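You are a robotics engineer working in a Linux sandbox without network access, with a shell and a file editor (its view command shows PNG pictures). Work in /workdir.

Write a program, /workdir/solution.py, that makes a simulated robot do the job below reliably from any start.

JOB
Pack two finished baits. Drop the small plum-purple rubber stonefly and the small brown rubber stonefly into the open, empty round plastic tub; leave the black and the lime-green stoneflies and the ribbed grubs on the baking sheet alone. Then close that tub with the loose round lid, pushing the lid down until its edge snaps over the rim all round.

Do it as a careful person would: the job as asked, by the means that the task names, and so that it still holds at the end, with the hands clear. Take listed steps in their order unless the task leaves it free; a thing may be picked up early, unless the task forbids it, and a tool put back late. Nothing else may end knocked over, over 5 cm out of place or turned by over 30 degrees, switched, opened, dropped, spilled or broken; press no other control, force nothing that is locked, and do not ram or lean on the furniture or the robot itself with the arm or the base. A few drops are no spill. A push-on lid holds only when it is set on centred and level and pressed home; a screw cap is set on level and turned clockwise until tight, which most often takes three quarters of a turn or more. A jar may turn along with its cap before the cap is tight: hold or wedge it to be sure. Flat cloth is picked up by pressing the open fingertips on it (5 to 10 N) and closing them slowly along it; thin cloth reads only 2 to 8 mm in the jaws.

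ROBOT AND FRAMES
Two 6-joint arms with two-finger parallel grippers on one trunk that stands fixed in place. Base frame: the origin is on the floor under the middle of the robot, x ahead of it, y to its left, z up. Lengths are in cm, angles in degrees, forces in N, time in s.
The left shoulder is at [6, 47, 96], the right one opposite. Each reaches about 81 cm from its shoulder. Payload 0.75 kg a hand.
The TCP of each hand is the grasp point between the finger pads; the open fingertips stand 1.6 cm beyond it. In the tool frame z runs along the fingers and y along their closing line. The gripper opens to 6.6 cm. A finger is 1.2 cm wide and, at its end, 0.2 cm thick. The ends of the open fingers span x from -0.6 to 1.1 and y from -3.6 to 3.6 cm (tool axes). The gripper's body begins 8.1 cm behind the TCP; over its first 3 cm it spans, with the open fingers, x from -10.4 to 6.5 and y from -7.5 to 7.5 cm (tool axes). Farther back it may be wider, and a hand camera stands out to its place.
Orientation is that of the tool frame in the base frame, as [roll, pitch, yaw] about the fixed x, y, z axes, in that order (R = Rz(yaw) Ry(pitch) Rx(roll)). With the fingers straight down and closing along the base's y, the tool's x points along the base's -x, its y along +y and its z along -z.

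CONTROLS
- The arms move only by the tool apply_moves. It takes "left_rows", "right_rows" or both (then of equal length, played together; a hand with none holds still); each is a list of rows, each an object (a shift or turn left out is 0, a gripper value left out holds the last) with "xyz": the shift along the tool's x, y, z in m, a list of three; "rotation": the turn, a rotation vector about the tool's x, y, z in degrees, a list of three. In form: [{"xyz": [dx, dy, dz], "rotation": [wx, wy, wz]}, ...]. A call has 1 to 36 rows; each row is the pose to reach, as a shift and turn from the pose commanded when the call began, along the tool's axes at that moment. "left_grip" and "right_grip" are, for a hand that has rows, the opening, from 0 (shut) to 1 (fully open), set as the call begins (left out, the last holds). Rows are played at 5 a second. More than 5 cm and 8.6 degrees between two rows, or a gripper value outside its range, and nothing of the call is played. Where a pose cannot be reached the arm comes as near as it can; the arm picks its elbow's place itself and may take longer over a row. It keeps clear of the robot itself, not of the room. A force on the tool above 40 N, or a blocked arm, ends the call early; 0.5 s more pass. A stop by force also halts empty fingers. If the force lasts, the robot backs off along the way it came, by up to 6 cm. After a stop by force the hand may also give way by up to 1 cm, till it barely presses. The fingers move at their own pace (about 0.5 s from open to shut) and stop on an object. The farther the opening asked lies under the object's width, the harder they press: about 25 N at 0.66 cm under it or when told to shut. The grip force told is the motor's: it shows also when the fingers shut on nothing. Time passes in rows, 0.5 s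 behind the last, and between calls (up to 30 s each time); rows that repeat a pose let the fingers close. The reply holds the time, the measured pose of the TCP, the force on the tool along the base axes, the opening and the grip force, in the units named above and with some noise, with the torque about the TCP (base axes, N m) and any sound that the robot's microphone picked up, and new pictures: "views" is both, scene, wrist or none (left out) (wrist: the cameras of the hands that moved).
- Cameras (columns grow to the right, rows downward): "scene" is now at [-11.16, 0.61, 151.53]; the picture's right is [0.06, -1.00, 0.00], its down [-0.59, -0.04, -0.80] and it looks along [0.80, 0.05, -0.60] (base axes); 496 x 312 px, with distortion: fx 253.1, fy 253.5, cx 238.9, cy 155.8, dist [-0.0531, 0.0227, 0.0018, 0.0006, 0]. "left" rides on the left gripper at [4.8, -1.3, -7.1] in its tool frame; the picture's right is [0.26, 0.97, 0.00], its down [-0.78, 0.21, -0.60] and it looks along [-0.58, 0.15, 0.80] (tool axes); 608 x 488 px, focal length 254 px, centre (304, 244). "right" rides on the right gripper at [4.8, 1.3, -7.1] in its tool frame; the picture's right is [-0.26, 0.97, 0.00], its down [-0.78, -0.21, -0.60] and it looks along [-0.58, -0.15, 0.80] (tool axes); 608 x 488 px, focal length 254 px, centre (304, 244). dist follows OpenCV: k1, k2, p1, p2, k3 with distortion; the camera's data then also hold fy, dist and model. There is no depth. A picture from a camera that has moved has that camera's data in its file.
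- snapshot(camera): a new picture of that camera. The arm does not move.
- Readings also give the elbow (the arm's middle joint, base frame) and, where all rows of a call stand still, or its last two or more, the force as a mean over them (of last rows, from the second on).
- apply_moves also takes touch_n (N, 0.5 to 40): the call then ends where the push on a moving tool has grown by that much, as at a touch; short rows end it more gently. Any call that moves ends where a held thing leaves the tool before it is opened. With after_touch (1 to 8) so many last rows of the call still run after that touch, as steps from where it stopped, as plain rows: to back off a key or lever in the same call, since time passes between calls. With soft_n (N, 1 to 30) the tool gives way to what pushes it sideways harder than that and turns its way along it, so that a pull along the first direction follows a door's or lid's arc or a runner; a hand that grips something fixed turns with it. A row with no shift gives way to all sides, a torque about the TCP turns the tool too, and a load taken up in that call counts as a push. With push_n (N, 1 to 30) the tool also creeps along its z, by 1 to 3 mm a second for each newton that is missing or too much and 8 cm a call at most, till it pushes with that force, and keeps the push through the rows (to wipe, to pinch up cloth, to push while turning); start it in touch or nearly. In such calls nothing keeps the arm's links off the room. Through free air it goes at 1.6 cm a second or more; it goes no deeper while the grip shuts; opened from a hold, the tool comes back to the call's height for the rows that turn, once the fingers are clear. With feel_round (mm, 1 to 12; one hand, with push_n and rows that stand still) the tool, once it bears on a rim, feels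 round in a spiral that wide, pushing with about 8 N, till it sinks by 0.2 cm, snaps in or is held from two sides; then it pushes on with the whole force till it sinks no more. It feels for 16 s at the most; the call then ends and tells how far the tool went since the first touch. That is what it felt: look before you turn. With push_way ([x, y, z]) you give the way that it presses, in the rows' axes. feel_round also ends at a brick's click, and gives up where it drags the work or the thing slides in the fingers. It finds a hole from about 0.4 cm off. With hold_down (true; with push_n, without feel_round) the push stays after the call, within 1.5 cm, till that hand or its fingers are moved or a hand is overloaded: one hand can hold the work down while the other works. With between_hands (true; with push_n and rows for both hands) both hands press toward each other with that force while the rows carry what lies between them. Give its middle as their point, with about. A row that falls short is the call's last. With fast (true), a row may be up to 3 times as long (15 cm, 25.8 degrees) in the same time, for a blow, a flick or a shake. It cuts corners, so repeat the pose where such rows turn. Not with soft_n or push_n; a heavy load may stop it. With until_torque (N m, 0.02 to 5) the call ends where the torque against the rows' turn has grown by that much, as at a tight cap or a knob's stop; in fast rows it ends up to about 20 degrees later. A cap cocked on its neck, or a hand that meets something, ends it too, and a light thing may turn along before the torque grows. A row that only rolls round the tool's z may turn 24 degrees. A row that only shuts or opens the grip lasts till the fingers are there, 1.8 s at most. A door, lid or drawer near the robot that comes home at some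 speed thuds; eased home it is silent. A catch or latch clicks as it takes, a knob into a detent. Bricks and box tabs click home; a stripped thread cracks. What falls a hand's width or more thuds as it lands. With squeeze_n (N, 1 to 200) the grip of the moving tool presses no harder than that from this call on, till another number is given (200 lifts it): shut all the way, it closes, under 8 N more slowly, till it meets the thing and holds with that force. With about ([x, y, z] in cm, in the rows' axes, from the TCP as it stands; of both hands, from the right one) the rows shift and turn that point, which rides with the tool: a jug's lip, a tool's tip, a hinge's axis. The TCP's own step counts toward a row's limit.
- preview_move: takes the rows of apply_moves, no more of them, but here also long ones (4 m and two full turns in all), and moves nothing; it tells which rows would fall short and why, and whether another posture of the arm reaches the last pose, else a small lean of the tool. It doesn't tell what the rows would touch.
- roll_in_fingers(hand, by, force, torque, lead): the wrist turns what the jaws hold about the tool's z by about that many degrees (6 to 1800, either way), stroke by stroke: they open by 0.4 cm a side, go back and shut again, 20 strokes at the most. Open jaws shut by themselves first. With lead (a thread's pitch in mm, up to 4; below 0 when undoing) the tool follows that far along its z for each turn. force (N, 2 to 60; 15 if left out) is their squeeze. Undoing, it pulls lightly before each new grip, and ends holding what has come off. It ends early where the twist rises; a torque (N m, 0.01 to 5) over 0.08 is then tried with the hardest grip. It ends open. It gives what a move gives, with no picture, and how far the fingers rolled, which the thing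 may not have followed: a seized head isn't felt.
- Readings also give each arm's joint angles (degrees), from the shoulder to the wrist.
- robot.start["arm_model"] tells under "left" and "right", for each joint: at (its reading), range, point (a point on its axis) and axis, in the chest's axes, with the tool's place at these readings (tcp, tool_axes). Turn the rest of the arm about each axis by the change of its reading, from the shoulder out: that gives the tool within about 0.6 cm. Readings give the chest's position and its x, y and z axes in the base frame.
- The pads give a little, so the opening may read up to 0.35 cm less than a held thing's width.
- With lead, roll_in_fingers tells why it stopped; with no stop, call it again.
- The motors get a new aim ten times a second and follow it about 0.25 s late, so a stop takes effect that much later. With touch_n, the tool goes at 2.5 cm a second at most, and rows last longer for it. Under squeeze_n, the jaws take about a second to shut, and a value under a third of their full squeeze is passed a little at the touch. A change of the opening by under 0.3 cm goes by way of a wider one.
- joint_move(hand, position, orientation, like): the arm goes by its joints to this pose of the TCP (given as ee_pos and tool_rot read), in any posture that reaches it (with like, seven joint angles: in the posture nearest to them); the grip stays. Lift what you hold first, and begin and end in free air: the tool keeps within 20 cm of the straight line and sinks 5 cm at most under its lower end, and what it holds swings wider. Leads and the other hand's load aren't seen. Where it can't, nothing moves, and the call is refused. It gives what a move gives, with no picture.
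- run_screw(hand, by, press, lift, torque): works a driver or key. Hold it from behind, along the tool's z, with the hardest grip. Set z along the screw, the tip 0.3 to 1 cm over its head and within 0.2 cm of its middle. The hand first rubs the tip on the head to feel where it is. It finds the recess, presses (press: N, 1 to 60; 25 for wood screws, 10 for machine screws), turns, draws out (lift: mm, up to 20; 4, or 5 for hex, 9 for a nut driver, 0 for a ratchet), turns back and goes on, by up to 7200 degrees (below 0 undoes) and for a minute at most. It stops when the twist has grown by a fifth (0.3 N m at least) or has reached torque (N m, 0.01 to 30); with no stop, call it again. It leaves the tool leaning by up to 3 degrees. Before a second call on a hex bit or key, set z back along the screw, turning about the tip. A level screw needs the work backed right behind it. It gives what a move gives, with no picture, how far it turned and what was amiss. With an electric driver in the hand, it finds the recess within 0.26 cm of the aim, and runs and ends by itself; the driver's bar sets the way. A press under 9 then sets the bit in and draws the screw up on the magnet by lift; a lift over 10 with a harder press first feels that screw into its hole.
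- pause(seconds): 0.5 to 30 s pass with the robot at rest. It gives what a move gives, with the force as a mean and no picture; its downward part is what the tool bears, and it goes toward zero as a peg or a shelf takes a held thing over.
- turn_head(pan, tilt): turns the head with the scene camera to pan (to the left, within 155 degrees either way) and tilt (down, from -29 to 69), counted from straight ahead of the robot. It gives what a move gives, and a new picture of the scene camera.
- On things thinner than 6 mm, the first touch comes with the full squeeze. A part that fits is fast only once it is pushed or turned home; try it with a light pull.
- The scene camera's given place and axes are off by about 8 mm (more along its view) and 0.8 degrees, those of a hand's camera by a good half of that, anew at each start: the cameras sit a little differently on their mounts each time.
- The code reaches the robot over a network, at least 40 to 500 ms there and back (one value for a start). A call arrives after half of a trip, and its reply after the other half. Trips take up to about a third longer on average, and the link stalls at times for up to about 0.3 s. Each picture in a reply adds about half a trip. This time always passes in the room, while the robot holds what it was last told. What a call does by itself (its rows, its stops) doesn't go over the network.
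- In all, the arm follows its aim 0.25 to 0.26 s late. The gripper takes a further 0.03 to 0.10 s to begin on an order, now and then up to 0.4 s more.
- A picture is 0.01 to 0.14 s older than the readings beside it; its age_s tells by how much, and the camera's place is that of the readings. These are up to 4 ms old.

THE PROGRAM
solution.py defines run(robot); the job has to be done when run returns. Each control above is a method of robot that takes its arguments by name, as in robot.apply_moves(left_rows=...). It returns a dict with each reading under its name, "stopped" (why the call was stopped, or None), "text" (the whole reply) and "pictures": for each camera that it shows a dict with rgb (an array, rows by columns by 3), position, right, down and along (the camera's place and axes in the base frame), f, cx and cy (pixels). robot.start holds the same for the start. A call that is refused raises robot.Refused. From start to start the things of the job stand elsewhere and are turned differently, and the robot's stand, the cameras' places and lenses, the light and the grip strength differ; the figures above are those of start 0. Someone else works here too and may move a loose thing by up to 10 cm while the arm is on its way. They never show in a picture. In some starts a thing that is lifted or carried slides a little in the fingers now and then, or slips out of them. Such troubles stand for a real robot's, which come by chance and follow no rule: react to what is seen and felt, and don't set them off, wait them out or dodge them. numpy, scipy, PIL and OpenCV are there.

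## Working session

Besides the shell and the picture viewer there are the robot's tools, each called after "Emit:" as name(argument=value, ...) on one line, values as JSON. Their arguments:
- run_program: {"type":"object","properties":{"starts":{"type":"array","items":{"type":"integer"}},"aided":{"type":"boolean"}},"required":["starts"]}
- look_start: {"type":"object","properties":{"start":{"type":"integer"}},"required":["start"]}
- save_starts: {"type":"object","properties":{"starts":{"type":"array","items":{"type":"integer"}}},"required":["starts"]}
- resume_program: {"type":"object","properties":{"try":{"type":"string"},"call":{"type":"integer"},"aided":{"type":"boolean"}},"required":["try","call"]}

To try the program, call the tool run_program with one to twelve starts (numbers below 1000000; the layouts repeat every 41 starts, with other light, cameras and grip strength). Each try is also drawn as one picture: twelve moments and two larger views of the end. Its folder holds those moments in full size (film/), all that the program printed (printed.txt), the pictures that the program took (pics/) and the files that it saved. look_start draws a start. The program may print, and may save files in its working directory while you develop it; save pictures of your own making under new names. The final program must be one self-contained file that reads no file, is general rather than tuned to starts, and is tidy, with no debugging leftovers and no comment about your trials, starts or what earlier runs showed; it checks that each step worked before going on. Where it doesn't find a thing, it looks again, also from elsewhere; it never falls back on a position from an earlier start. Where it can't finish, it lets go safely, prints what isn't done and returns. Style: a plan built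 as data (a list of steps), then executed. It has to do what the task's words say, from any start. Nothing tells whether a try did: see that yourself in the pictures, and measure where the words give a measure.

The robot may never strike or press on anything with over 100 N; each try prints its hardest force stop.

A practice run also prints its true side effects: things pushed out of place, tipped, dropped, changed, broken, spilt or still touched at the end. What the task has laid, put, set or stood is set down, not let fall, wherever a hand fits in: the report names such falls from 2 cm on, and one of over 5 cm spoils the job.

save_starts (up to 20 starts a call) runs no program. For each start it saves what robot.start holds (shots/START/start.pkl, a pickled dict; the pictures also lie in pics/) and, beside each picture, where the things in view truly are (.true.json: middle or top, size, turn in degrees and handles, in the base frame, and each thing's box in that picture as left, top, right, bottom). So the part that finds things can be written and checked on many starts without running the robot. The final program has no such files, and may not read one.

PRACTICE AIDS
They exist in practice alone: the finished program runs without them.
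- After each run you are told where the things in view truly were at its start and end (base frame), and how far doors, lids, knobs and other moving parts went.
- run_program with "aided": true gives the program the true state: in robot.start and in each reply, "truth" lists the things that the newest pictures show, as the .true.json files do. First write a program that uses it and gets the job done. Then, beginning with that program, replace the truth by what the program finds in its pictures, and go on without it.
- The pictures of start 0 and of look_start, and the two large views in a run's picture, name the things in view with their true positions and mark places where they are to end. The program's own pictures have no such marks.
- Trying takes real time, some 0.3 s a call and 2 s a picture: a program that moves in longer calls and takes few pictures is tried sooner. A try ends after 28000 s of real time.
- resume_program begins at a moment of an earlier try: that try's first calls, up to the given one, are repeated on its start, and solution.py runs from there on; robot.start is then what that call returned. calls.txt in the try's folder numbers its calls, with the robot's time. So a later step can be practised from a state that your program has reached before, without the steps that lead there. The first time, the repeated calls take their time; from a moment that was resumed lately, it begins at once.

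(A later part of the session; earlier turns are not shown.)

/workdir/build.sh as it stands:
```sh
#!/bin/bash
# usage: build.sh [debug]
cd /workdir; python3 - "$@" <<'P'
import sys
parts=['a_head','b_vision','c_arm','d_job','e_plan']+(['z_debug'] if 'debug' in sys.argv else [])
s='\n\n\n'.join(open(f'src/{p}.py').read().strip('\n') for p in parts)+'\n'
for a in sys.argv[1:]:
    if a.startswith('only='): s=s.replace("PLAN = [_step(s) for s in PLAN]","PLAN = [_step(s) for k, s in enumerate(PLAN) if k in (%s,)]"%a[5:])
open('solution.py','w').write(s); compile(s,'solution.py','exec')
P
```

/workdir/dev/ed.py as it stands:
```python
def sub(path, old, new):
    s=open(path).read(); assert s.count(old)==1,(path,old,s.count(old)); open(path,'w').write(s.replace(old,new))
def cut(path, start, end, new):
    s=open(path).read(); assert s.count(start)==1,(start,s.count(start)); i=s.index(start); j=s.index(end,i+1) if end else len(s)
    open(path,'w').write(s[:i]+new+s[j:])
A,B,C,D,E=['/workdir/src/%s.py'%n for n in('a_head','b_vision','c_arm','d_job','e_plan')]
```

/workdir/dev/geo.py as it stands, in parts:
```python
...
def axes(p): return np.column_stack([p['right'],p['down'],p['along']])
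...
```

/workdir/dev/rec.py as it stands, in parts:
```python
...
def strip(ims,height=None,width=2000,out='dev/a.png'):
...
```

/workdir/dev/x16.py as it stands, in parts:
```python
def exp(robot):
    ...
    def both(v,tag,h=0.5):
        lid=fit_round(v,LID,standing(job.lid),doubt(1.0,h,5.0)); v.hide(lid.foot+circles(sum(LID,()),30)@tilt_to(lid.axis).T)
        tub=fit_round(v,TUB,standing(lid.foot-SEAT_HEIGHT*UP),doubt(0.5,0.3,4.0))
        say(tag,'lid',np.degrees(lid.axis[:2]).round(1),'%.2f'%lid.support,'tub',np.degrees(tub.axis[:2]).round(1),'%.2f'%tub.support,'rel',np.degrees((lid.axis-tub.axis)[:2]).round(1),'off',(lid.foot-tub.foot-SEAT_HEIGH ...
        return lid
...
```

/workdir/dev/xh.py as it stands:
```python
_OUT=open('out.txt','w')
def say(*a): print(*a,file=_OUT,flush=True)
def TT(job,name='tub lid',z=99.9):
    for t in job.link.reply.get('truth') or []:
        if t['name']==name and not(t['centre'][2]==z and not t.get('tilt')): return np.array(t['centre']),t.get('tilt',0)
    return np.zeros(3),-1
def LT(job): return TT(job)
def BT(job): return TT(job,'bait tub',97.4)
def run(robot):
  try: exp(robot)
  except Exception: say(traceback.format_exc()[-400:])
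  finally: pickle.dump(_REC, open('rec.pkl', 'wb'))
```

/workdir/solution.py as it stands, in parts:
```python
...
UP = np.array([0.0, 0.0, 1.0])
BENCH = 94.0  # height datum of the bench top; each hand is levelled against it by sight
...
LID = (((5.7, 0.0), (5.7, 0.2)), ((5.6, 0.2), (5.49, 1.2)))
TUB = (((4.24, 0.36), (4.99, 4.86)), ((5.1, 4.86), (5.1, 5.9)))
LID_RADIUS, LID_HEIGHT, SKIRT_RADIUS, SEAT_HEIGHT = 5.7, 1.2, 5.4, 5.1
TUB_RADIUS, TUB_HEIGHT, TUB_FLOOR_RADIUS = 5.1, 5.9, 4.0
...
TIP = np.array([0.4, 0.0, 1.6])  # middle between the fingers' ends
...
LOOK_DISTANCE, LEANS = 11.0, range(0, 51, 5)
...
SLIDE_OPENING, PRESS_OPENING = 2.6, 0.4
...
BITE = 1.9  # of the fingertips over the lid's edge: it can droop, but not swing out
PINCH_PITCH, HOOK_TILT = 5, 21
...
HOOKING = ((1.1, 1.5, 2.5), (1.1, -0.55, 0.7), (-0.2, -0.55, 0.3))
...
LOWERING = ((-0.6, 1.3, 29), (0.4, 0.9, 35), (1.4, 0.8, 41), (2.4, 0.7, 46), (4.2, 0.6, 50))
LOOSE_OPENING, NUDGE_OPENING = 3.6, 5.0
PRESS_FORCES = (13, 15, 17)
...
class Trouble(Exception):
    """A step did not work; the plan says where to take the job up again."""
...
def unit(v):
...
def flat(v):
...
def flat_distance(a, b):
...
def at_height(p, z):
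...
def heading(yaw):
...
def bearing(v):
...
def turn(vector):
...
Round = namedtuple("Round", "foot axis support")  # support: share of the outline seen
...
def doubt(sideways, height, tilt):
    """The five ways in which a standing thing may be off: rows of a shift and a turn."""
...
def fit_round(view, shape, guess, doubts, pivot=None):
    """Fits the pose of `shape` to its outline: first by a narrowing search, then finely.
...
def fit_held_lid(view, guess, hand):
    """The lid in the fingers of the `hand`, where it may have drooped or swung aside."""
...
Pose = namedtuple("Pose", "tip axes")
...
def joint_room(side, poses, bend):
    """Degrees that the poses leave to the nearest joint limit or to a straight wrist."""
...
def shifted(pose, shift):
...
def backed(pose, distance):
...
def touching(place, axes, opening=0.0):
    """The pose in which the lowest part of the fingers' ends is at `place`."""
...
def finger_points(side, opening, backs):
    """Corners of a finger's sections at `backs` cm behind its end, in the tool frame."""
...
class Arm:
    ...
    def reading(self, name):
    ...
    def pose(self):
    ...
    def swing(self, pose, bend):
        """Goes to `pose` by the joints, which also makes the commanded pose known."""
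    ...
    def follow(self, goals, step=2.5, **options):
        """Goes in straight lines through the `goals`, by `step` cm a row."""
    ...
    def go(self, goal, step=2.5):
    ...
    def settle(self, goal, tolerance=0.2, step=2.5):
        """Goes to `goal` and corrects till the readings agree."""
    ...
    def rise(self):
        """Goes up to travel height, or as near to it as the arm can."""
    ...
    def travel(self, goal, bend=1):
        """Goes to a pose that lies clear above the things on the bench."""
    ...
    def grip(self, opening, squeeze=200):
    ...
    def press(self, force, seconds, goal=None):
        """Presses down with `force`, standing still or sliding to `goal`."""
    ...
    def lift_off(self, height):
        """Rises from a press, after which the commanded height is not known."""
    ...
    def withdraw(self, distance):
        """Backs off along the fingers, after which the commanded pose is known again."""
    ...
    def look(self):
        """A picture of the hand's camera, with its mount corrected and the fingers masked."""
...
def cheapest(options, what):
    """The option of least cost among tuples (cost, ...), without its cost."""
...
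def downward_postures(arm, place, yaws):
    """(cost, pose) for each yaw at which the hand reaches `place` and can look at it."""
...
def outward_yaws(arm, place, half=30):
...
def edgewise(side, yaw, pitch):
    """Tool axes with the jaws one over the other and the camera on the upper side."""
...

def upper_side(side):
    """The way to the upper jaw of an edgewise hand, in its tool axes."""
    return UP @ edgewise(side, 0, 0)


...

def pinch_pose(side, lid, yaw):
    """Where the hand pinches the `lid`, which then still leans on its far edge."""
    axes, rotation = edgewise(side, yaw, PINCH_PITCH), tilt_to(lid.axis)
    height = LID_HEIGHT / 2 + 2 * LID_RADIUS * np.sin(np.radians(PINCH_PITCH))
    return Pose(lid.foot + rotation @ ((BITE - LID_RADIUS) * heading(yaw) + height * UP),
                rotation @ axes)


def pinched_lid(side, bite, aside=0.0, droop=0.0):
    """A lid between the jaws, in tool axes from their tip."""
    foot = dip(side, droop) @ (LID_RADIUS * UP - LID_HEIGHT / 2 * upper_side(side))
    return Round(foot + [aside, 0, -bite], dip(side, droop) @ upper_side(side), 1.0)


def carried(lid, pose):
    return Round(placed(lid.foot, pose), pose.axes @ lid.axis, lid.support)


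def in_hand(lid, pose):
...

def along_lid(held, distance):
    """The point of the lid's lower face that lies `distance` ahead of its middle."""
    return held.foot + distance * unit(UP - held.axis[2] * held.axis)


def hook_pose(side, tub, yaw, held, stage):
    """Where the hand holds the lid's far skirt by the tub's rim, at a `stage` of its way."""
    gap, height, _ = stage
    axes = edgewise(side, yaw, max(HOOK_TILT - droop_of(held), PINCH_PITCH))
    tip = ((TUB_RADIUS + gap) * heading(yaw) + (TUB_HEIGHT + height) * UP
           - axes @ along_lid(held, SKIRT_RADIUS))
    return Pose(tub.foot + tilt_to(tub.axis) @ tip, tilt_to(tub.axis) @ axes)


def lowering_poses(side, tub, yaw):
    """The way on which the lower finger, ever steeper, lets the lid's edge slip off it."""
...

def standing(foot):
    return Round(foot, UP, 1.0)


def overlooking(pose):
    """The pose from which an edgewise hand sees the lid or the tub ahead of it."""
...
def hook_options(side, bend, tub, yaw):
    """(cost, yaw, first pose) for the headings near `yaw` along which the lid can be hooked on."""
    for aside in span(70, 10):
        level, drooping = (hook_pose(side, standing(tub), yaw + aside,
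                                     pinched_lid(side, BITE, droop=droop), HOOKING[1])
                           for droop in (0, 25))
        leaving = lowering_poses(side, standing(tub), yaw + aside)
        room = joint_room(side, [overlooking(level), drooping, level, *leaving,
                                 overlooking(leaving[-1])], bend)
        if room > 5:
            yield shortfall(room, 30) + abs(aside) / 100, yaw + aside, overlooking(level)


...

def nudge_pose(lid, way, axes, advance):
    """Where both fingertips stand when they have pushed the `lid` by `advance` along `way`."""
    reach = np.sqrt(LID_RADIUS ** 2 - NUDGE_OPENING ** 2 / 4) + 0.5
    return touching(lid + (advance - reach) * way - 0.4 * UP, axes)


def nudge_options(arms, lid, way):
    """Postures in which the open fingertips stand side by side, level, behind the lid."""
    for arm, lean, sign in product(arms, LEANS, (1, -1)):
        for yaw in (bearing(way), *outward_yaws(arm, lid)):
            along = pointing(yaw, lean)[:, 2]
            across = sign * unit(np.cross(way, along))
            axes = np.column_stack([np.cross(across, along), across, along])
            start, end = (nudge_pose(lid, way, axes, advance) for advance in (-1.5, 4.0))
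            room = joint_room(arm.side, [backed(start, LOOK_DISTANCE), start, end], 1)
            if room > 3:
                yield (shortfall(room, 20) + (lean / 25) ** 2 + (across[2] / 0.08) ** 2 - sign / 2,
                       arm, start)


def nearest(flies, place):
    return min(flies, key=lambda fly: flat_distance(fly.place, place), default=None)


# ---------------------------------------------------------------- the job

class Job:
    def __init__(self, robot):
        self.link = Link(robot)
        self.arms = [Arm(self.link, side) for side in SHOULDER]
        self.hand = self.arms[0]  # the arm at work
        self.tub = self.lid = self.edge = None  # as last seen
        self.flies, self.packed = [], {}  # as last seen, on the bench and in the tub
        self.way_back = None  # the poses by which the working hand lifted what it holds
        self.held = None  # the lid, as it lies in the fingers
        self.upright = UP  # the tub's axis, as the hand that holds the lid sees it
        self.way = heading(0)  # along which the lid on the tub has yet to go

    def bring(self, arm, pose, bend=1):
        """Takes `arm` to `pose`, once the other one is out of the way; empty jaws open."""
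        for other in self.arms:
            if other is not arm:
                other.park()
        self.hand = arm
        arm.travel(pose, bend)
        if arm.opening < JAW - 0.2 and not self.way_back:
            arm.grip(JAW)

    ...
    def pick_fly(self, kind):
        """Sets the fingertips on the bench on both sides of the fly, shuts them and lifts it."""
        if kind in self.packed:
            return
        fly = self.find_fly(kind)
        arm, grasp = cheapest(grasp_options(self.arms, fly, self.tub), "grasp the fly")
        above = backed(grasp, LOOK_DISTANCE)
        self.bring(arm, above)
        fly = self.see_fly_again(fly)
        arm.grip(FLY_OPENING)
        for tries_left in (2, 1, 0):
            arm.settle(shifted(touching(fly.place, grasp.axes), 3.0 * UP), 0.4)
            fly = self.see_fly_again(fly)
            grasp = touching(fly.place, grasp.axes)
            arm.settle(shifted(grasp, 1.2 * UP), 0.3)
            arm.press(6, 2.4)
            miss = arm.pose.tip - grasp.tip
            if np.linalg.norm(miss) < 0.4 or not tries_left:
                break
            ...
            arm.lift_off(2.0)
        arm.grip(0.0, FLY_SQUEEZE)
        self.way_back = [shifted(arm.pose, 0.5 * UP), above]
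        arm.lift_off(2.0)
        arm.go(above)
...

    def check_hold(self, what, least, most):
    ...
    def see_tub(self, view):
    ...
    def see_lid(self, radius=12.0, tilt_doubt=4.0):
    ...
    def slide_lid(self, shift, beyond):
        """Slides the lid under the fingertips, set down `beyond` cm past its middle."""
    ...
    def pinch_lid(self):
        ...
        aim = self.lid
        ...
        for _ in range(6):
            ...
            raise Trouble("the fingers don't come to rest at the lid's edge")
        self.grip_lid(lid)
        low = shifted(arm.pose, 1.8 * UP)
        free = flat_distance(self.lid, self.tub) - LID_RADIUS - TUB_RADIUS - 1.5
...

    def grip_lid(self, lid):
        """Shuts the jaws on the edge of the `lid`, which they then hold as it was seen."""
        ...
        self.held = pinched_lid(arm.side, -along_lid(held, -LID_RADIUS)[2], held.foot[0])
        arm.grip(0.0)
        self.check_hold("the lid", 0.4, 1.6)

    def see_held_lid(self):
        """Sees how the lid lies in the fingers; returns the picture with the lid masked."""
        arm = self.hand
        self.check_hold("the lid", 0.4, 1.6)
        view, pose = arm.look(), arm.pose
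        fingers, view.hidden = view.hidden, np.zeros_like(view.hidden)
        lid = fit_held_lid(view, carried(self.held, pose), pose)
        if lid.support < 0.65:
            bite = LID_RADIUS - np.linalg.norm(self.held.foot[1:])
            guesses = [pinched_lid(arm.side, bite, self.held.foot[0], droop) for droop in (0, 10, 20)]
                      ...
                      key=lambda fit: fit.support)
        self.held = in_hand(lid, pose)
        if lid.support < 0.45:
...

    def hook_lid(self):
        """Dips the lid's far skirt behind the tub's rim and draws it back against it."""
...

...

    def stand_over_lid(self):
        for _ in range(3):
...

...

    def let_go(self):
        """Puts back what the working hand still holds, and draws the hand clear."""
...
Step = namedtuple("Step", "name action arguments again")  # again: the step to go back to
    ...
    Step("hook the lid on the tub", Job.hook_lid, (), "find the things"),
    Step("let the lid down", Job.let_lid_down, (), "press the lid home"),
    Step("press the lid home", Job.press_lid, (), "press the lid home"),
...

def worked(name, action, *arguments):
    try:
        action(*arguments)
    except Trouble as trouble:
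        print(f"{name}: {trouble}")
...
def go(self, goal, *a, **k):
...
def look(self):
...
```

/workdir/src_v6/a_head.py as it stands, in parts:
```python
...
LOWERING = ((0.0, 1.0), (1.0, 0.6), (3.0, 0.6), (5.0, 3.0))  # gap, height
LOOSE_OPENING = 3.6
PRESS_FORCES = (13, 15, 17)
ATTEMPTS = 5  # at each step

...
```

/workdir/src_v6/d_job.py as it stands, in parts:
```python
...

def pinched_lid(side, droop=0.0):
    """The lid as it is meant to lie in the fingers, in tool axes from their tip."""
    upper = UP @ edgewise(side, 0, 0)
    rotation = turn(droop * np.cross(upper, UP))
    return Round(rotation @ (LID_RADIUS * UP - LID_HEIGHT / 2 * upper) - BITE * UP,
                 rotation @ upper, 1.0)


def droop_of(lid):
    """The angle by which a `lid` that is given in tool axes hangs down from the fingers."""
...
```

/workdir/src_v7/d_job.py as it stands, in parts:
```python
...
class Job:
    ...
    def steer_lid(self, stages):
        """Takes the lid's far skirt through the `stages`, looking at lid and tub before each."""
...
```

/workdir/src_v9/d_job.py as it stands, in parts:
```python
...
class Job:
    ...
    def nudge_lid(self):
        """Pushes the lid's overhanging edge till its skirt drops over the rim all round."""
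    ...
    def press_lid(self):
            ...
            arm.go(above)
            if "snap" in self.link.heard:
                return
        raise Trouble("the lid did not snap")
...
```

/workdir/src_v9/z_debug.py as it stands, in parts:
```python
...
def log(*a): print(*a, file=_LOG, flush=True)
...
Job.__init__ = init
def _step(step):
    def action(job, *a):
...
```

```bash
cd /workdir && tail -n 12 $(ls -dt runs/* | head -3 | sed 's/$/\/out.txt/') | sed 's/  */ /g' | cut -c1-150
```

```text
==> runs/049_start12/out.txt <==
true [0. 0. 2.7] 0
(25, 10, 4) lid [2.4 0.8] 0.90 tub [5. 0.9] 0.28 rel [-2.7 -0.1] off [ 0.1 0.1 -0.1]
(15, 10, 2) lid [1.8 0.9] 0.94 tub [-9.5 4.1] 0.32 rel [11.3 -3.2] off [ 1.1 -0.1 -0.6]
(15, 9, 0.5) lid [1.8 0.9] 0.98 tub [0.3 1.1] 0.34 rel [ 1.5 -0.1] off [0.2 0. 0. ]
head lid [-2.8 -0.9] 0.82 tub [-1.7 0.1] 0.15 rel [-1.1 -0.9] off [0.6 0.2 0.1]
head lid [-3.4 -0.7] 0.83 tub [-1.6 -0.6] 0.12 rel [-1.8 -0.2] off [0.5 0.2 0.1]
head lid [-3. -0.9] 0.85 tub [-1.5 -0.1] 0.16 rel [-1.5 -0.8] off [0.6 0.2 0.1]

==> runs/048_start43/out.txt <==
true [ 0.4 -0.6 3.1] 7
(25, 10, 4) lid [ 8. -4.1] 0.92 tub [1. 1.6] 0.36 rel [ 7. -5.7] off [ 0.7 -0.5 0.4]
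(15, 10, 2) lid [ 7.4 -4.1] 0.90 tub [-11.6 0.3] 0.41 rel [18.9 -4.4] off [ 1.4 -0.3 -0.2]
(15, 9, 0.5) lid [ 7.2 -3.9] 0.86 tub [-5.3 3.3] 0.33 rel [12.5 -7.3] off [ 1. -0.5 0.1]
head lid [-0.6 -5.1] 0.90 tub [-5.1 2.8] 0.22 rel [ 4.6 -7.8] off [ 1.4 -0.5 0.3]
head lid [-0.6 -4.6] 0.92 tub [-3.1 1.2] 0.21 rel [ 2.5 -5.9] off [ 1.2 -0.4 0.3]
head lid [-0.4 -4.5] 0.92 tub [-4. 2.5] 0.22 rel [ 3.6 -7. ] off [ 1.4 -0.5 0.3]

==> runs/047_start8/out.txt <==
true [ 0.2 -0.3 3. ] 6
(25, 10, 4) lid [ 9. -1.3] 0.68 tub [3.3 2.2] 0.41 rel [ 5.8 -3.5] off [ 0.4 -0.2 0.3]
(15, 10, 2) lid [ 8.9 -0.6] 0.64 tub [-10.8 -0.2] 0.39 rel [19.7 -0.5] off [ 0.7 0.3 -0.3]
(15, 9, 0.5) lid [ 8.7 -0.3] 0.88 tub [-6.2 0.8] 0.38 rel [14.9 -1.1] off [ 0.1 -0.4 -0.2]
head lid [ 2.9 -1.6] 0.84 tub [-2. 0.3] 0.18 rel [ 4.9 -1.8] off [ 0.9 -0.1 0.2]
head lid [ 1.9 -2. ] 0.85 tub [-2. 0.3] 0.19 rel [ 3.9 -2.3] off [ 0.9 -0.1 0.3]
head lid [ 1.9 -0.3] 0.83 tub [-2. -0.2] 0.18 rel [ 3.9 -0.1] off [ 0.8 -0. 0.2]
```

```bash
cd /workdir && for r in 046_start12 045_start8 040_start43 046_start3 046_start13; do echo $r; sed -n '/== hook/,/== let/p' runs/$r/log.txt | grep fit_round | awk '$0!~/xx/' | sed 's/  */ /g; s/fit_round//' | awk -F'[][]' '{split($2,a," "); if (a[3]<98.5) printf "[%s]%s;", $4, substr($5,6,4)}'; echo; sed -n '/== let/,/== press/p' runs/$r/log.txt | grep fit_round | head -1 | sed 's/  */ /g'; done; for r in 046_start12 045_start8 040_start43 046_start3 046_start13; do grep -A30 "== slide the lid over" runs/$r/log.txt | grep -m1 fit_round| sed 's/  */ /g'; done
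```

```text
046_start12
[2.8 1.5]0.82;[2.5 1.7]0.53;[2.3 1.6]0.49;[2.4 1.5]0.48;
 fit_round [38.52 10.89 98.19] axis [2.3 1.3] sup 0.96 0.4s
045_start8
[2.9 1.8]0.74;[3.6 2.6]0.48;[3.6 2.6]0.39;[3.7 2.6]0.42;[3.8 2.7]0.44;
 fit_round [50.68 2.19 98.39] axis [ 7.2 -1.3] sup 0.66 0.6s
040_start43
[4.1 1.8]0.82;[4. 1.7]0.79;[3.4 2. ]0.53;[3.3 2. ]0.46;[3.2 2. ]0.51;[3.3 1.9]0.51;
 fit_round [42.04 8.1 98.25] axis [10.1 4.2] sup 0.87 0.4s
046_start3
[-2.3 -1.9]0.60;[-3.2 -1.6]0.46;[-2.9 -0.7]0.40;[-2.9 -0.7]0.45;
 fit_round [37.81 9.42 99.18] axis [-1.7 -2.8] sup 0.97 0.4s
046_start13
[-0.5 0. ]0.61;[-0.8 0.4]0.52;[-0.8 0.4]0.48;[-0.6 0.2]0.46;
 fit_round [33.18 -7.67 99.44] axis [-1. 0.1] sup 0.99 0.4s
 fit_round [35. -5.6 93.99] axis [-1.4 -0. ] sup 0.96 0.3s
 fit_round [ 43.79 -11.15 92.9 ] axis [ 4.2 -0.5] sup 0.84 0.3s
 fit_round [40.63 -9.47 93.92] axis [-1.2 -0.9] sup 0.93 0.2s
 fit_round [33.27 -6.5 93.55] axis [2.5 0.8] sup 0.96 0.4s
 fit_round [ 31.66 -19.81 93.88] axis [-1.2 -3.9] sup 0.93 0.4s
```

```bash
cd /workdir && cat > dev/x17.py <<'P'
def exp(robot):
    job=Job(robot); job.hand=arm=max(job.arms,key=lambda a:a.pose.axes[2,2])
    for a in job.arms: a.parked=a is not arm
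    arm.bend=1 if arm.reading("joint angles")[5]>0 else -1
    arm.swing(arm.pose,arm.bend); arm.look(); L,T=LT(job)[0],BT(job)[0]; job.lid=L-0.6*UP; job.tub=at_height(T,BENCH)
    def note(tag):
        job.hand.look(); l,t=LT(job),BT(job); say(tag,'rel',(l[0]-t[0]).round(1),'tilt',l[1],t[1],'tub moved %.1f'%flat_distance(t[0],T)); return l[0]-t[0]
    for k in range(3):
        arm=job.stand_over_lid(); above=arm.pose; rel=note('above')
        if rel[2]<2.85: break
        way=-unit(flat(rel)); arm.grip(SLIDE_OPENING)
        arm.settle(touching(job.lid+(LID_HEIGHT+1.3)*UP,above.axes,SLIDE_OPENING),0.3); arm.press(4,2.4); note('pressed')
        arm.press(4,0.6,shifted(arm.pose,1.2*way)); note('slid'); arm.lift_off(2.0); arm.go(above)
    note('end')
P
./build.sh debug; cat dev/xh.py dev/x17.py >> solution.py
```

```text
(no output)
```

Emit:
resume_program(try="045_start8", call=66, aided=true)

```text
start 8: the program ran to its end; ended at 172 s after 24 calls; force stops 0; side effects: none; picture: runs/050_start8/film.png
truly, at the start (base frame, cm): plum stonefly middle [52.8, 20.7, 94.3], turned 42.0 degrees; bait tub middle [50.9, 1.5, 97.0], turned -153.0 degrees; brown stonefly middle [39.9, 12.0, 94.3], turned -160.0 degrees; tool drawer middle [53.6, -42.4, 83.5], slid to 0.0 (shut 0.0, open 30.0); tub lid middle [52.0, -15.0, 94.6], turned -90.0 degrees
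truly, at the end (base frame, cm): bait tub middle [49.6, 2.0, 97.0], turned -151.0 degrees; tub lid middle [49.8, 1.8, 99.6], turned -87.0 degrees; hook drawer middle [53.6, 0.4, 83.5], slid to 0.0 (shut 0.0, open 30.0); tub lid middle [72.9, 4.7, 99.9], turned -90.0 degrees; plastisol puck middle [72.9, 4.7, 96.7], turned -90.0 degrees; bait tub middle [72.9, 4.7, 97.4], turned -90.0 degrees; amber grub middle [75.3, -13.8, 94.9]; baking sheet middle [82.0, -4.4, 95.2], turned -88.0 degrees; olive grub middle [78.0, -14.6, 94.9], turned -88.0 degrees; tool drawer middle [53.6, -42.4, 83.5], slid to 0.0 (shut 0.0, open 30.0); olive grub middle [80.0, -14.6, 94.9], turned -88.0 degrees; black stonefly middle [85.5, 14.9, 94.7], turned -35.0 degrees; olive grub middle [76.6, -22.1, 94.9], turned -88.0 degrees; olive grub middle [82.0, -15.0, 94.9], turned -88.0 degrees
truly, parts that move: tool drawer slides from 0 (shut) to 300 (open) mm: 0 at the start, 0 to 0 on the way, 0 at the end; hook drawer slides from 0 (shut) to 300 (open) mm: 0 at the start, 0 to 0 on the way, 0 at the end
```

Emit:
resume_program(try="040_start43", call=67, aided=true)

```text
start 43: the program ran to its end; ended at 207 s after 47 calls; force stops 0; side effects: none; picture: runs/051_start43/film.png
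truly, at the start (base frame, cm): plum stonefly middle [52.5, 27.0, 94.3], turned 27.0 degrees; bait tub middle [43.7, 7.9, 97.0], turned 99.0 degrees; brown stonefly middle [42.5, 29.9, 94.3], turned -133.0 degrees; tool drawer middle [48.6, -37.4, 83.5], slid to 0.0 (shut 0.0, open 30.0); jug cap middle [66.9, 12.0, 101.2], turned -90.0 degrees; hook drawer middle [48.6, 5.4, 83.5], slid to 0.0 (shut 0.0, open 30.0)
truly, at the end (base frame, cm): plum stonefly middle [52.5, 27.0, 94.3], turned 27.0 degrees; bait tub middle [41.8, 11.5, 97.0], turned 96.0 degrees; brown stonefly middle [42.5, 29.9, 94.3], turned -133.0 degrees; tub lid middle [41.9, 11.0, 100.1], turned -95.0 degrees; jug cap middle [66.9, 12.0, 101.2], turned -90.0 degrees; hook drawer middle [48.6, 5.4, 83.5], slid to 0.0 (shut 0.0, open 30.0); tub lid middle [67.9, 9.7, 99.9], turned -90.0 degrees; plastisol puck middle [67.9, 9.7, 96.7], turned -90.0 degrees; bait tub middle [67.9, 9.7, 97.4], turned -90.0 degrees; amber grub middle [70.3, -8.8, 94.9]; tool drawer middle [48.6, -37.4, 83.5], slid to 0.0 (shut 0.0, open 30.0); baking sheet middle [77.0, 0.6, 95.2], turned -88.0 degrees; olive grub middle [73.0, -9.6, 94.9], turned -88.0 degrees; olive grub middle [75.0, -9.6, 94.9], turned -88.0 degrees; black stonefly middle [80.5, 19.9, 94.7], turned -35.0 degrees
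truly, parts that move: tool drawer slides from 0 (shut) to 300 (open) mm: 0 at the start, 0 to 0 on the way, 0 at the end; hook drawer slides from 0 (shut) to 300 (open) mm: 0 at the start, 0 to 0 on the way, 0 at the end
```

```bash
cd /workdir && tail -n 12 $(ls -dt runs/* | head -2 | sed 's/$/\/out.txt/') | sed 's/  */ /g' | cut -c1-150
```

```text
==> runs/051_start43/out.txt <==
above rel [ 0.4 -0.6 3.1] tilt 7 0 tub moved 0.0
pressed rel [ 0.4 -0.7 3. ] tilt 7 0 tub moved 0.1
slid rel [ 0.3 -0.6 3. ] tilt 7 0 tub moved 0.8
above rel [ 0.3 -0.5 3. ] tilt 6 0 tub moved 1.2
pressed rel [ 0.2 -0.6 3.1] tilt 7 0 tub moved 1.0
slid rel [ 0.1 -0.6 3. ] tilt 7 0 tub moved 2.0
above rel [ 0. -0.5 3.1] tilt 7 0 tub moved 2.2
pressed rel [ 0.1 -0.6 3.1] tilt 7 0 tub moved 2.1
slid rel [ 0.1 -0.5 3. ] tilt 7 0 tub moved 2.9
end rel [ 0.1 -0.5 3.1] tilt 7 0 tub moved 3.3

==> runs/050_start8/out.txt <==
above rel [ 0.2 -0.3 3. ] tilt 6 0 tub moved 0.0
pressed rel [ 0.1 -0.3 2.5] tilt 0 0 tub moved 0.3
slid rel [ 0.2 -0.2 2.5] tilt 0 0 tub moved 0.8
above rel [ 0.2 -0.2 2.6] tilt 0 0 tub moved 1.1
end rel [ 0.2 -0.2 2.6] tilt 0 0 tub moved 1.1
```

```bash
cd /workdir && cat > /tmp/e5.py <<'P'
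exec(open('dev/ed.py').read())
sub(A,'LOOSE_OPENING, NUDGE_OPENING = 3.6, 5.0','''LOOSE_OPENING = 3.6
LEVEL = 3.5  # the most that a seated lid seems to tilt
STRAY = 3.0  # the farthest that the tub may be left from its place''')
cut(D,'def nudge_pose(','def nearest(','''def nudge_pose(lid, way, axes, advance):
    """Where the fingers stand when, rising, they have pushed the `lid` by `advance` along `way`."""
    backs, depth = np.arange(0, 4, 0.1), (1.0 - 0.45 * max(advance, 0)) * UP
    fingers = np.vstack([finger_points(side, PRESS_OPENING, backs) for side in (-1, 1)])
    fingers = (fingers - TIP) @ axes.T - depth
    reach = LID_RADIUS + (fingers[fingers[:, 2] < 0.5] @ way).max()
    return Pose(lid + (advance - reach) * way - depth, axes)


def nudge_options(arms, lid, way):
    """Postures to push the lid along `way`, at best with fingers that lean that way."""
    place = lid - (LID_RADIUS + 2.5) * way
    for arm in arms:
        for cost, pose in downward_postures(arm, place, outward_yaws(arm, place, 60)):
            if joint_room(arm.side, [shifted(pose, 5 * way), shifted(pose, -2 * UP)], 1) > 3:
                yield cost - 3 * pose.axes[:, 2] @ way + abs(pose.axes[:, 1] @ way), arm, pose


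''')
sub(D,'''def standing(foot):''','''def sighting_pose(side, tub, yaw):
    """Where the hand, turned as for hooking, sees the lid on the `tub` from the side."""
    return Pose(tub + 9 * UP - 11.5 * heading(yaw), edgewise(side, yaw, HOOK_TILT))


def standing(foot):''')
sub(D,'''        room = joint_room(side, [overlooking(level), drooping, level, *leaving,
                                 overlooking(leaving[-1])], bend)''','''        room = joint_room(side, [overlooking(level), drooping, level, *leaving,
                                 overlooking(leaving[-1]), sighting_pose(side, tub, yaw + aside)], bend)''')
sub(D,'''        self.way_back = None  # the poses by which the working hand lifted what it holds
''','''        self.way_back = None  # to put back what is held: poses above, to open in, and to end in
''')
cut(D,'        self.upright = UP  # the tub','    def bring(','''        self.hooked = None  # how the lid was put on, and the tub as that hand saw it
        self.slope = self.stray = np.zeros(3)  # the lid's tilt on the tub; how far that has slid

''')
sub(D,'''# ---------------------------------------------------------------- the job
''','''# ---------------------------------------------------------------- the job

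Hooking = namedtuple("Hooking", "arm bend yaw tub")

''')
sub(D,'''        self.way_back = [shifted(arm.pose, 0.5 * UP), above]
''','''        self.way_back = above, shifted(arm.pose, 0.5 * UP), shifted(arm.pose, UP)
''')
cut(D,'        self.grip_lid(lid)\n','    def see_held_lid(','''        arm.grip(0.0)
        self.check_hold("the lid", 0.4, 1.6)
        self.held, rest = pinched_lid(arm.side), shifted(arm.pose, self.edge.inward)
        self.way_back = shifted(rest, 11 * UP), shifted(rest, 6 * UP), rest
        low = shifted(arm.pose, 1.8 * UP)
        free = flat_distance(self.lid, self.tub) - LID_RADIUS - TUB_RADIUS - 1.5
        inside = shifted(low, np.clip(free, 0, 5) * self.edge.inward)
        arm.follow([low, inside, shifted(inside, 9 * UP)])
        self.see_held_lid()

''')
cut(D,'def pinched_lid(','def carried(','''def pinched_lid(side, droop=0.0):
    """The lid between the jaws of an edgewise hand, in tool axes from their tip."""
    upper = UP @ edgewise(side, 0, 0)
    rotation = turn(droop * np.cross(upper, UP))
    return Round(rotation @ (LID_RADIUS * UP - LID_HEIGHT / 2 * upper) - BITE * UP,
                 rotation @ upper, 1.0)


''')
cut(D,'def upper_side(','def pinch_pose(','')
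sub(D,'pinched_lid(side, BITE, droop=droop)','pinched_lid(side, droop)')
cut(D,'def along_lid(','def hook_pose(','')
sub(D,'''    tip = ((TUB_RADIUS + gap) * heading(yaw) + (TUB_HEIGHT + height) * UP
           - axes @ along_lid(held, SKIRT_RADIUS))
''','''    skirt = held.foot + SKIRT_RADIUS * unit(UP - held.axis[2] * held.axis)
    tip = (TUB_RADIUS + gap) * heading(yaw) + (TUB_HEIGHT + height) * UP - axes @ skirt
''')
cut(D,'        if lid.support < 0.65:\n','        self.held = in_hand(lid, pose)','''        for droop in (0, 10, 20, 30):
            if lid.support < 0.65:
                other = fit_held_lid(view, carried(pinched_lid(arm.side, droop), pose), pose)
                lid = max(lid, other, key=lambda fit: fit.support)
''')
cut(D,'    def hook_lid(','    def stand_over_lid(','''    def steer_lid(self, tub, yaw):
        """Takes the lid through the stages of hooking; returns the tub, if it stays in sight."""
        arm = self.hand
        for stage in HOOKING:
            arm.settle(hook_pose(arm.side, tub, yaw, self.held, stage), 0.25, stage[-1])
            tub = fit_round(self.see_held_lid(), TUB, tub, doubt(0.5, 0.5, 3.0))
            if tub.support < 0.25:
                arm.go(shifted(arm.pose, 3 * UP), 1.0)
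                return None
        return tub

    def hook_lid(self):
        """Dips the lid's far skirt behind the tub's rim and draws it back against it."""
        arm = self.hand
        for _ in range(4):
            aim = self.tub
            yaw, arrival = cheapest(hook_options(
                arm.side, arm.bend, aim, bearing(arm.pose.axes[:, 2])), "take the lid to the tub")
            arm.go(arrival)
            tub = self.see_tub(self.see_held_lid())
            tub = self.steer_lid(tub, yaw) if np.linalg.norm(tub.foot - aim) < 3.0 else None
            if tub:
                self.hooked = Hooking(arm, arm.bend, yaw, tub)
                return
        raise Trouble("the tub does not stay in its place")

    def let_lid_down(self):
        """The lower finger lowers the lid's near edge onto the rim and slips out."""
        arm, _, yaw, tub = self.hooked
        way = lowering_poses(arm.side, tub, yaw)
        self.way_back = None
        arm.grip(LOOSE_OPENING)
        for pose in way:
            arm.go(pose, 0.4)
        arm.go(overlooking(way[-1]))

    def sight_lid(self):
        """Sees from the side how the lid lies on the tub."""
        arm, bend, yaw, tub = self.hooked
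        pose, seat = sighting_pose(arm.side, tub.foot, yaw), tub.foot + SEAT_HEIGHT * tub.axis
        self.bring(arm, shifted(pose, 6 * UP), bend)
        arm.go(pose)
        view = arm.look()
        arm.go(shifted(pose, 6 * UP))
        lid = max((fit_round(view, LID, tub._replace(foot=seat + self.stray - drag * heading(yaw)),
                             doubt(1.0, 0.4, 4.0)) for drag in (-1, 1, 3)),
                  key=lambda fit: fit.support)
        if lid.support < 0.5:
            raise Trouble("the lid does not lie on the tub")
        self.lid, self.slope, self.stray = lid.foot, flat(lid.axis - tub.axis), flat(lid.foot - seat)

    def level_lid(self):
        """Pushes a cocked lid at its low side, till its skirt drops over the rim all round."""
        if np.degrees(np.linalg.norm(self.slope)) < LEVEL:
            return
        way = -unit(self.slope)
        arm, pose = cheapest(nudge_options(self.arms, self.lid, way), "nudge the lid")
        self.bring(arm, backed(pose, LOOK_DISTANCE))
        self.see_lid(5.0, 6.0)
        start, end = (nudge_pose(self.lid, way, pose.axes, advance) for advance in (-1.0, 1.3))
        arm.grip(PRESS_OPENING)
        arm.settle(shifted(start, 3 * UP), 0.4)
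        arm.settle(start, 0.3, 1.0)
        arm.follow([nudge_pose(self.lid, way, pose.axes, 0.0), end], 0.3)
        arm.follow([start, shifted(start, 3 * UP), backed(pose, LOOK_DISTANCE)], 1.0)
        self.lid = self.lid + 1.3 * way

''')
cut(D,'    def let_go(',None,'''    def return_tub(self):
        """Sees that the closed tub's lid is level, and slides the tub back if it has strayed."""
        self.sight_lid()
        if np.degrees(np.linalg.norm(self.slope)) > LEVEL:
            raise Trouble("the lid does not lie level")
        if np.linalg.norm(self.stray) > STRAY:
            self.stand_over_lid()
            self.slide_lid(-self.stray, 0.0)

    def let_go(self):
        """Puts back what the working hand still holds, and draws the hand clear."""
        arm, way_back, self.way_back = self.hand, self.way_back, None
        if way_back and arm.opening > 0.15:
            above, low, rest = way_back
            arm.lift_off(max(BENCH + 9 - arm.pose.tip[2], 0.0))
            arm.travel(above, arm.bend)
            arm.go(low, 1.0)
            arm.grip(LOOSE_OPENING)
            arm.go(rest, 1.0)
        if arm.pose.tip[2] < BENCH + 9:
            arm.withdraw(4.0)
            arm.rise()
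''')
cut(E,'    Step("let the lid down"',']\n\n\ndef worked','''    Step("let the lid down", Job.let_lid_down, (), "look at the lid"),
    Step("look at the lid", Job.sight_lid, (), "find the things"),
    Step("level the lid", Job.level_lid, (), "press the lid home"),
    Step("press the lid home", Job.press_lid, (), "look at the lid"),
    Step("leave the tub closed in its place", Job.return_tub, (), "look at the lid"),
''')
P
python3 /tmp/e5.py
cat > dev/x18.py <<'P'
def exp(robot):
    job=Job(robot); job.hand=arm=max(job.arms,key=lambda a:a.pose.axes[2,2])
    for a in job.arms: a.parked=a is not arm
    arm.bend=1 if arm.reading("joint angles")[5]>0 else -1
    arm.swing(arm.pose,arm.bend); arm.look(); L,T=LT(job)[0],BT(job)[0]; job.lid=L-0.6*UP; job.tub=at_height(T,BENCH)
    def note(tag):
        job.hand.look(); l,t=LT(job),BT(job); say(tag,'rel',(l[0]-t[0]).round(1),'tilt',l[1],t[1],'tub moved %.1f'%flat_distance(t[0],T),job.hand.side,job.hand.pose.axes[:,2]); return l[0]-t[0]
    for k in range(3):
        rel=note('before')
        if rel[2]<2.85: break
        job.slope=0.1*unit(flat(rel)); job.level_lid()
    note('end')
P
./build.sh debug; cat dev/xh.py dev/x18.py >> solution.py
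```

```text
(no output)
```

Emit:
resume_program(try="045_start8", call=66, aided=true)

```text
start 8: the program ran to its end; ended at 160 s after 15 calls; force stops 0; side effects: none; picture: runs/052_start8/film.png
truly, at the start (base frame, cm): plum stonefly middle [52.8, 20.7, 94.3], turned 42.0 degrees; bait tub middle [50.9, 1.5, 97.0], turned -153.0 degrees; brown stonefly middle [39.9, 12.0, 94.3], turned -160.0 degrees; tool drawer middle [53.6, -42.4, 83.5], slid to 0.0 (shut 0.0, open 30.0); tub lid middle [52.0, -15.0, 94.6], turned -90.0 degrees
truly, at the end (base frame, cm): plum stonefly middle [52.8, 20.7, 94.3], turned 42.0 degrees; bait tub middle [49.5, 2.7, 97.0], turned -153.0 degrees; brown stonefly middle [39.9, 12.0, 94.3], turned -160.0 degrees; tub lid middle [49.5, 2.7, 99.7], turned -91.0 degrees; amber grub middle [75.3, -13.8, 94.9]; tub lid middle [72.9, 4.7, 99.9], turned -90.0 degrees; jug cap middle [71.9, 7.0, 101.2], turned -90.0 degrees; hook drawer middle [53.6, 0.4, 83.5], slid to 0.0 (shut 0.0, open 30.0); plastisol puck middle [72.9, 4.7, 96.7], turned -90.0 degrees; bait tub middle [72.9, 4.7, 97.4], turned -90.0 degrees; olive grub middle [78.0, -14.6, 94.9], turned -88.0 degrees; olive grub middle [80.0, -14.6, 94.9], turned -88.0 degrees; olive grub middle [82.0, -15.0, 94.9], turned -88.0 degrees; baking sheet middle [82.0, -4.4, 95.2], turned -88.0 degrees; olive grub middle [83.9, -15.1, 94.9], turned -89.0 degrees; olive grub middle [85.9, -15.0, 94.9], turned -88.0 degrees
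truly, parts that move: tool drawer slides from 0 (shut) to 300 (open) mm: 0 at the start, 0 to 0 on the way, 0 at the end; hook drawer slides from 0 (shut) to 300 (open) mm: 0 at the start, 0 to 0 on the way, 0 at the end
```

Emit:
resume_program(try="040_start43", call=67, aided=true)

```text
start 43: the program ran to its end; ended at 169 s after 16 calls; force stops 0; side effects: none; picture: runs/053_start43/film.png
truly, at the start (base frame, cm): plum stonefly middle [52.5, 27.0, 94.3], turned 27.0 degrees; bait tub middle [43.7, 7.9, 97.0], turned 99.0 degrees; brown stonefly middle [42.5, 29.9, 94.3], turned -133.0 degrees; tool drawer middle [48.6, -37.4, 83.5], slid to 0.0 (shut 0.0, open 30.0); jug cap middle [66.9, 12.0, 101.2], turned -90.0 degrees; hook drawer middle [48.6, 5.4, 83.5], slid to 0.0 (shut 0.0, open 30.0)
truly, at the end (base frame, cm): plum stonefly middle [52.5, 27.0, 94.3], turned 27.0 degrees; bait tub middle [42.5, 9.1, 97.0], turned 100.0 degrees; brown stonefly middle [42.5, 29.9, 94.3], turned -133.0 degrees; tub lid middle [42.5, 9.1, 99.7], turned -93.0 degrees; tub lid middle [67.9, 9.7, 99.9], turned -90.0 degrees; amber grub middle [70.3, -8.8, 94.9]; jug cap middle [66.9, 12.0, 101.2], turned -90.0 degrees; hook drawer middle [48.6, 5.4, 83.5], slid to 0.0 (shut 0.0, open 30.0); plastisol puck middle [67.9, 9.7, 96.7], turned -90.0 degrees; bait tub middle [67.9, 9.7, 97.4], turned -90.0 degrees; baking sheet middle [77.0, 0.6, 95.2], turned -88.0 degrees; tool drawer middle [48.6, -37.4, 83.5], slid to 0.0 (shut 0.0, open 30.0); lime stonefly middle [84.6, -0.7, 94.8]; olive grub middle [86.8, -10.7, 94.9], turned -86.0 degrees; lime stonefly middle [87.4, -0.7, 94.8]
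truly, parts that move: tool drawer slides from 0 (shut) to 300 (open) mm: 0 at the start, 0 to 0 on the way, 0 at the end; hook drawer slides from 0 (shut) to 300 (open) mm: 0 at the start, 0 to 0 on the way, 0 at the end
```

Emit:
resume_program(try="042_start7", call=58, aided=true)

```text
start 7: the program ran to its end; ended at 185 s after 32 calls; force stops 0; side effects: none; picture: runs/054_start7/film.png
truly, at the start (base frame, cm): plum stonefly middle [44.5, 4.1, 94.3], turned -81.0 degrees; bait tub middle [45.3, -7.5, 97.0], turned -44.0 degrees; brown stonefly middle [49.1, 8.0, 94.3], turned 47.0 degrees; tub lid middle [52.0, -25.0, 94.6], turned -90.0 degrees; hook drawer middle [53.6, -9.6, 83.5], slid to 0.0 (shut 0.0, open 30.0)
truly, at the end (base frame, cm): plum stonefly middle [44.5, 4.1, 94.3], turned -81.0 degrees; bait tub middle [47.1, -6.9, 97.0], turned -45.0 degrees; brown stonefly middle [49.1, 8.0, 94.3], turned 47.0 degrees; tub lid middle [47.1, -6.9, 99.7], turned -84.0 degrees; hook drawer middle [53.6, -9.6, 83.5], slid to 0.0 (shut 0.0, open 30.0); jug cap middle [71.9, -3.0, 101.2], turned -90.0 degrees; tub lid middle [72.9, -5.3, 99.9], turned -90.0 degrees; plastisol puck middle [72.9, -5.3, 96.7], turned -90.0 degrees; bait tub middle [72.9, -5.3, 97.4], turned -90.0 degrees
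truly, parts that move: hook drawer slides from 0 (shut) to 300 (open) mm: 0 at the start, 0 to 0 on the way, 0 at the end
```

```bash
cd /workdir && tail -n 12 $(ls -dt runs/* | head -3 | sed 's/$/\/out.txt/') | sed 's/  */ /g' | cut -c1-150
```

```text
==> runs/054_start7/out.txt <==
before rel [-2.9 -0.9 3. ] tilt 13 0 tub moved 0.0 right [ 0.96 0.18 -0.24]
before rel [-1.9 -0.7 3.1] tilt 11 0 tub moved 0.5 right [ 0.24 0.1 -0.96]
before rel [-1.2 -0.5 3.1] tilt 8 0 tub moved 1.5 right [ 0.24 0.1 -0.97]
end rel [0. 0. 2.7] tilt 0 0 tub moved 1.9 right [ 0.25 0.09 -0.97]

==> runs/053_start43/out.txt <==
before rel [ 0.4 -0.6 3.1] tilt 7 0 tub moved 0.0 left [ 0.56 -0.12 -0.82]
before rel [0. 0. 2.7] tilt 0 0 tub moved 0.9 right [ 0.11 0.57 -0.82]
end rel [0. 0. 2.7] tilt 0 0 tub moved 0.9 right [ 0.11 0.57 -0.82]

==> runs/052_start8/out.txt <==
before rel [ 0.2 -0.3 3. ] tilt 6 0 tub moved 0.0 right [ 0.5 0.08 -0.86]
before rel [0. 0. 2.7] tilt 0 0 tub moved 1.8 right [ 0.2 0.54 -0.82]
end rel [0. 0. 2.7] tilt 0 0 tub moved 1.8 right [ 0.2 0.54 -0.82]
```

```bash
cd /workdir && cat > /tmp/e6.py <<'P'
exec(open('dev/ed.py').read())
sub(D,'''    def level_lid(self):
        """Pushes a cocked lid at its low side, till its skirt drops over the rim all round."""
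        if np.degrees(np.linalg.norm(self.slope)) < LEVEL:
            return
        way = -unit(self.slope)
''','''    def nudge_lid(self, way):
        """Pushes the lid on the tub a little along `way`."""
''')
sub(D,'''        self.lid = self.lid + 1.3 * way

''','''
    def level_lid(self):
        """Pushes a cocked lid at its low side, till its skirt drops over the rim all round."""
        for _ in range(2):
            if np.degrees(np.linalg.norm(self.slope)) > LEVEL and not self.snapped:
                self.nudge_lid(-unit(self.slope))
                self.sight_lid()

    @property
    def snapped(self):
        return "snap" in self.link.heard

''')
sub(D,'if "snap" in self.link.heard:\n                return','if self.snapped:\n                return')
sub(D,'''        """Sees that the closed tub's lid is level, and slides the tub back if it has strayed."""
        self.sight_lid()
        if np.degrees(np.linalg.norm(self.slope)) > LEVEL:
            raise Trouble("the lid does not lie level")
''','''        """Slides the closed tub back if it has strayed from its place."""
''')
sub(E,'''Step("leave the tub closed in its place", Job.return_tub, (), "look at the lid")''','''Step("leave the tub in its place", Job.return_tub, (), "look at the lid")''')
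sub('/workdir/src/z_debug.py','''def _step(step):''','''_sight = Job.sight_lid
def sight(self): _sight(self); log('    SLOPE', np.degrees(self.slope[:2]).round(1), 'stray', self.stray[:2].round(1))
Job.sight_lid = sight
PLAN = [s._replace(action=sight) if s.action is _sight else s for s in PLAN]
def _step(step):''')
P
python3 /tmp/e6.py && ./build.sh debug && cp -r src src_v10
cat > dev/sum.py <<'P'
import sys,re
for run in sys.argv[1:]:
    L=open(run+'/log.txt').read().split('\n'); step=''; out=[]; T0=None; rel=''; t=''; op=''; pend=False
    for l in L:
        if l.startswith('=='): step=l[3:]
        if l.startswith('!!'): out.append('<'+step[:14]+': '+l[11:75]+'>')
        m=re.match(r'#(\d+) t(\d+)',l)
        if m: t=m.group(2)
        m=re.search(r' op ([0-9.]+)',l)
        if m: op=m.group(1)
        if 'heard' in l: out.append('SNAP' if 'snap' in l[l.index('heard'):] else l[l.index('heard'):][:24])
        if "'push_n': 1" in l and step.startswith('press'): out.append('P')
        if 'SLOPE' in l: out.append(rel+' '+re.sub(' +',' ',l[10:]).replace('[ ','['))
        if 'snapshot' in l and step.startswith(('hook','look at','level','press','leave')):
            tt=re.search(r'tub(\[.*?\]) t(\d+)',l); d=re.search(r'lid(\[.*?\]) t(\d+)',l)
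            if tt and d:
                T,Dd=eval(tt.group(1)),eval(d.group(1))
                if T0 is None: T0=T; out.append('op'+op)
                rel='%.1f,%.1f,%.1f/%s m%.1f'%(*(a-b for a,b in zip(Dd,T)),d.group(2),((T[0]-T0[0])**2+(T[1]-T0[1])**2)**.5)
    print(run[5:],'t'+t,*out,open(run+'/printed.txt').read().strip().split('\n')[-1][:40])
P
```

```text
(no output)
```

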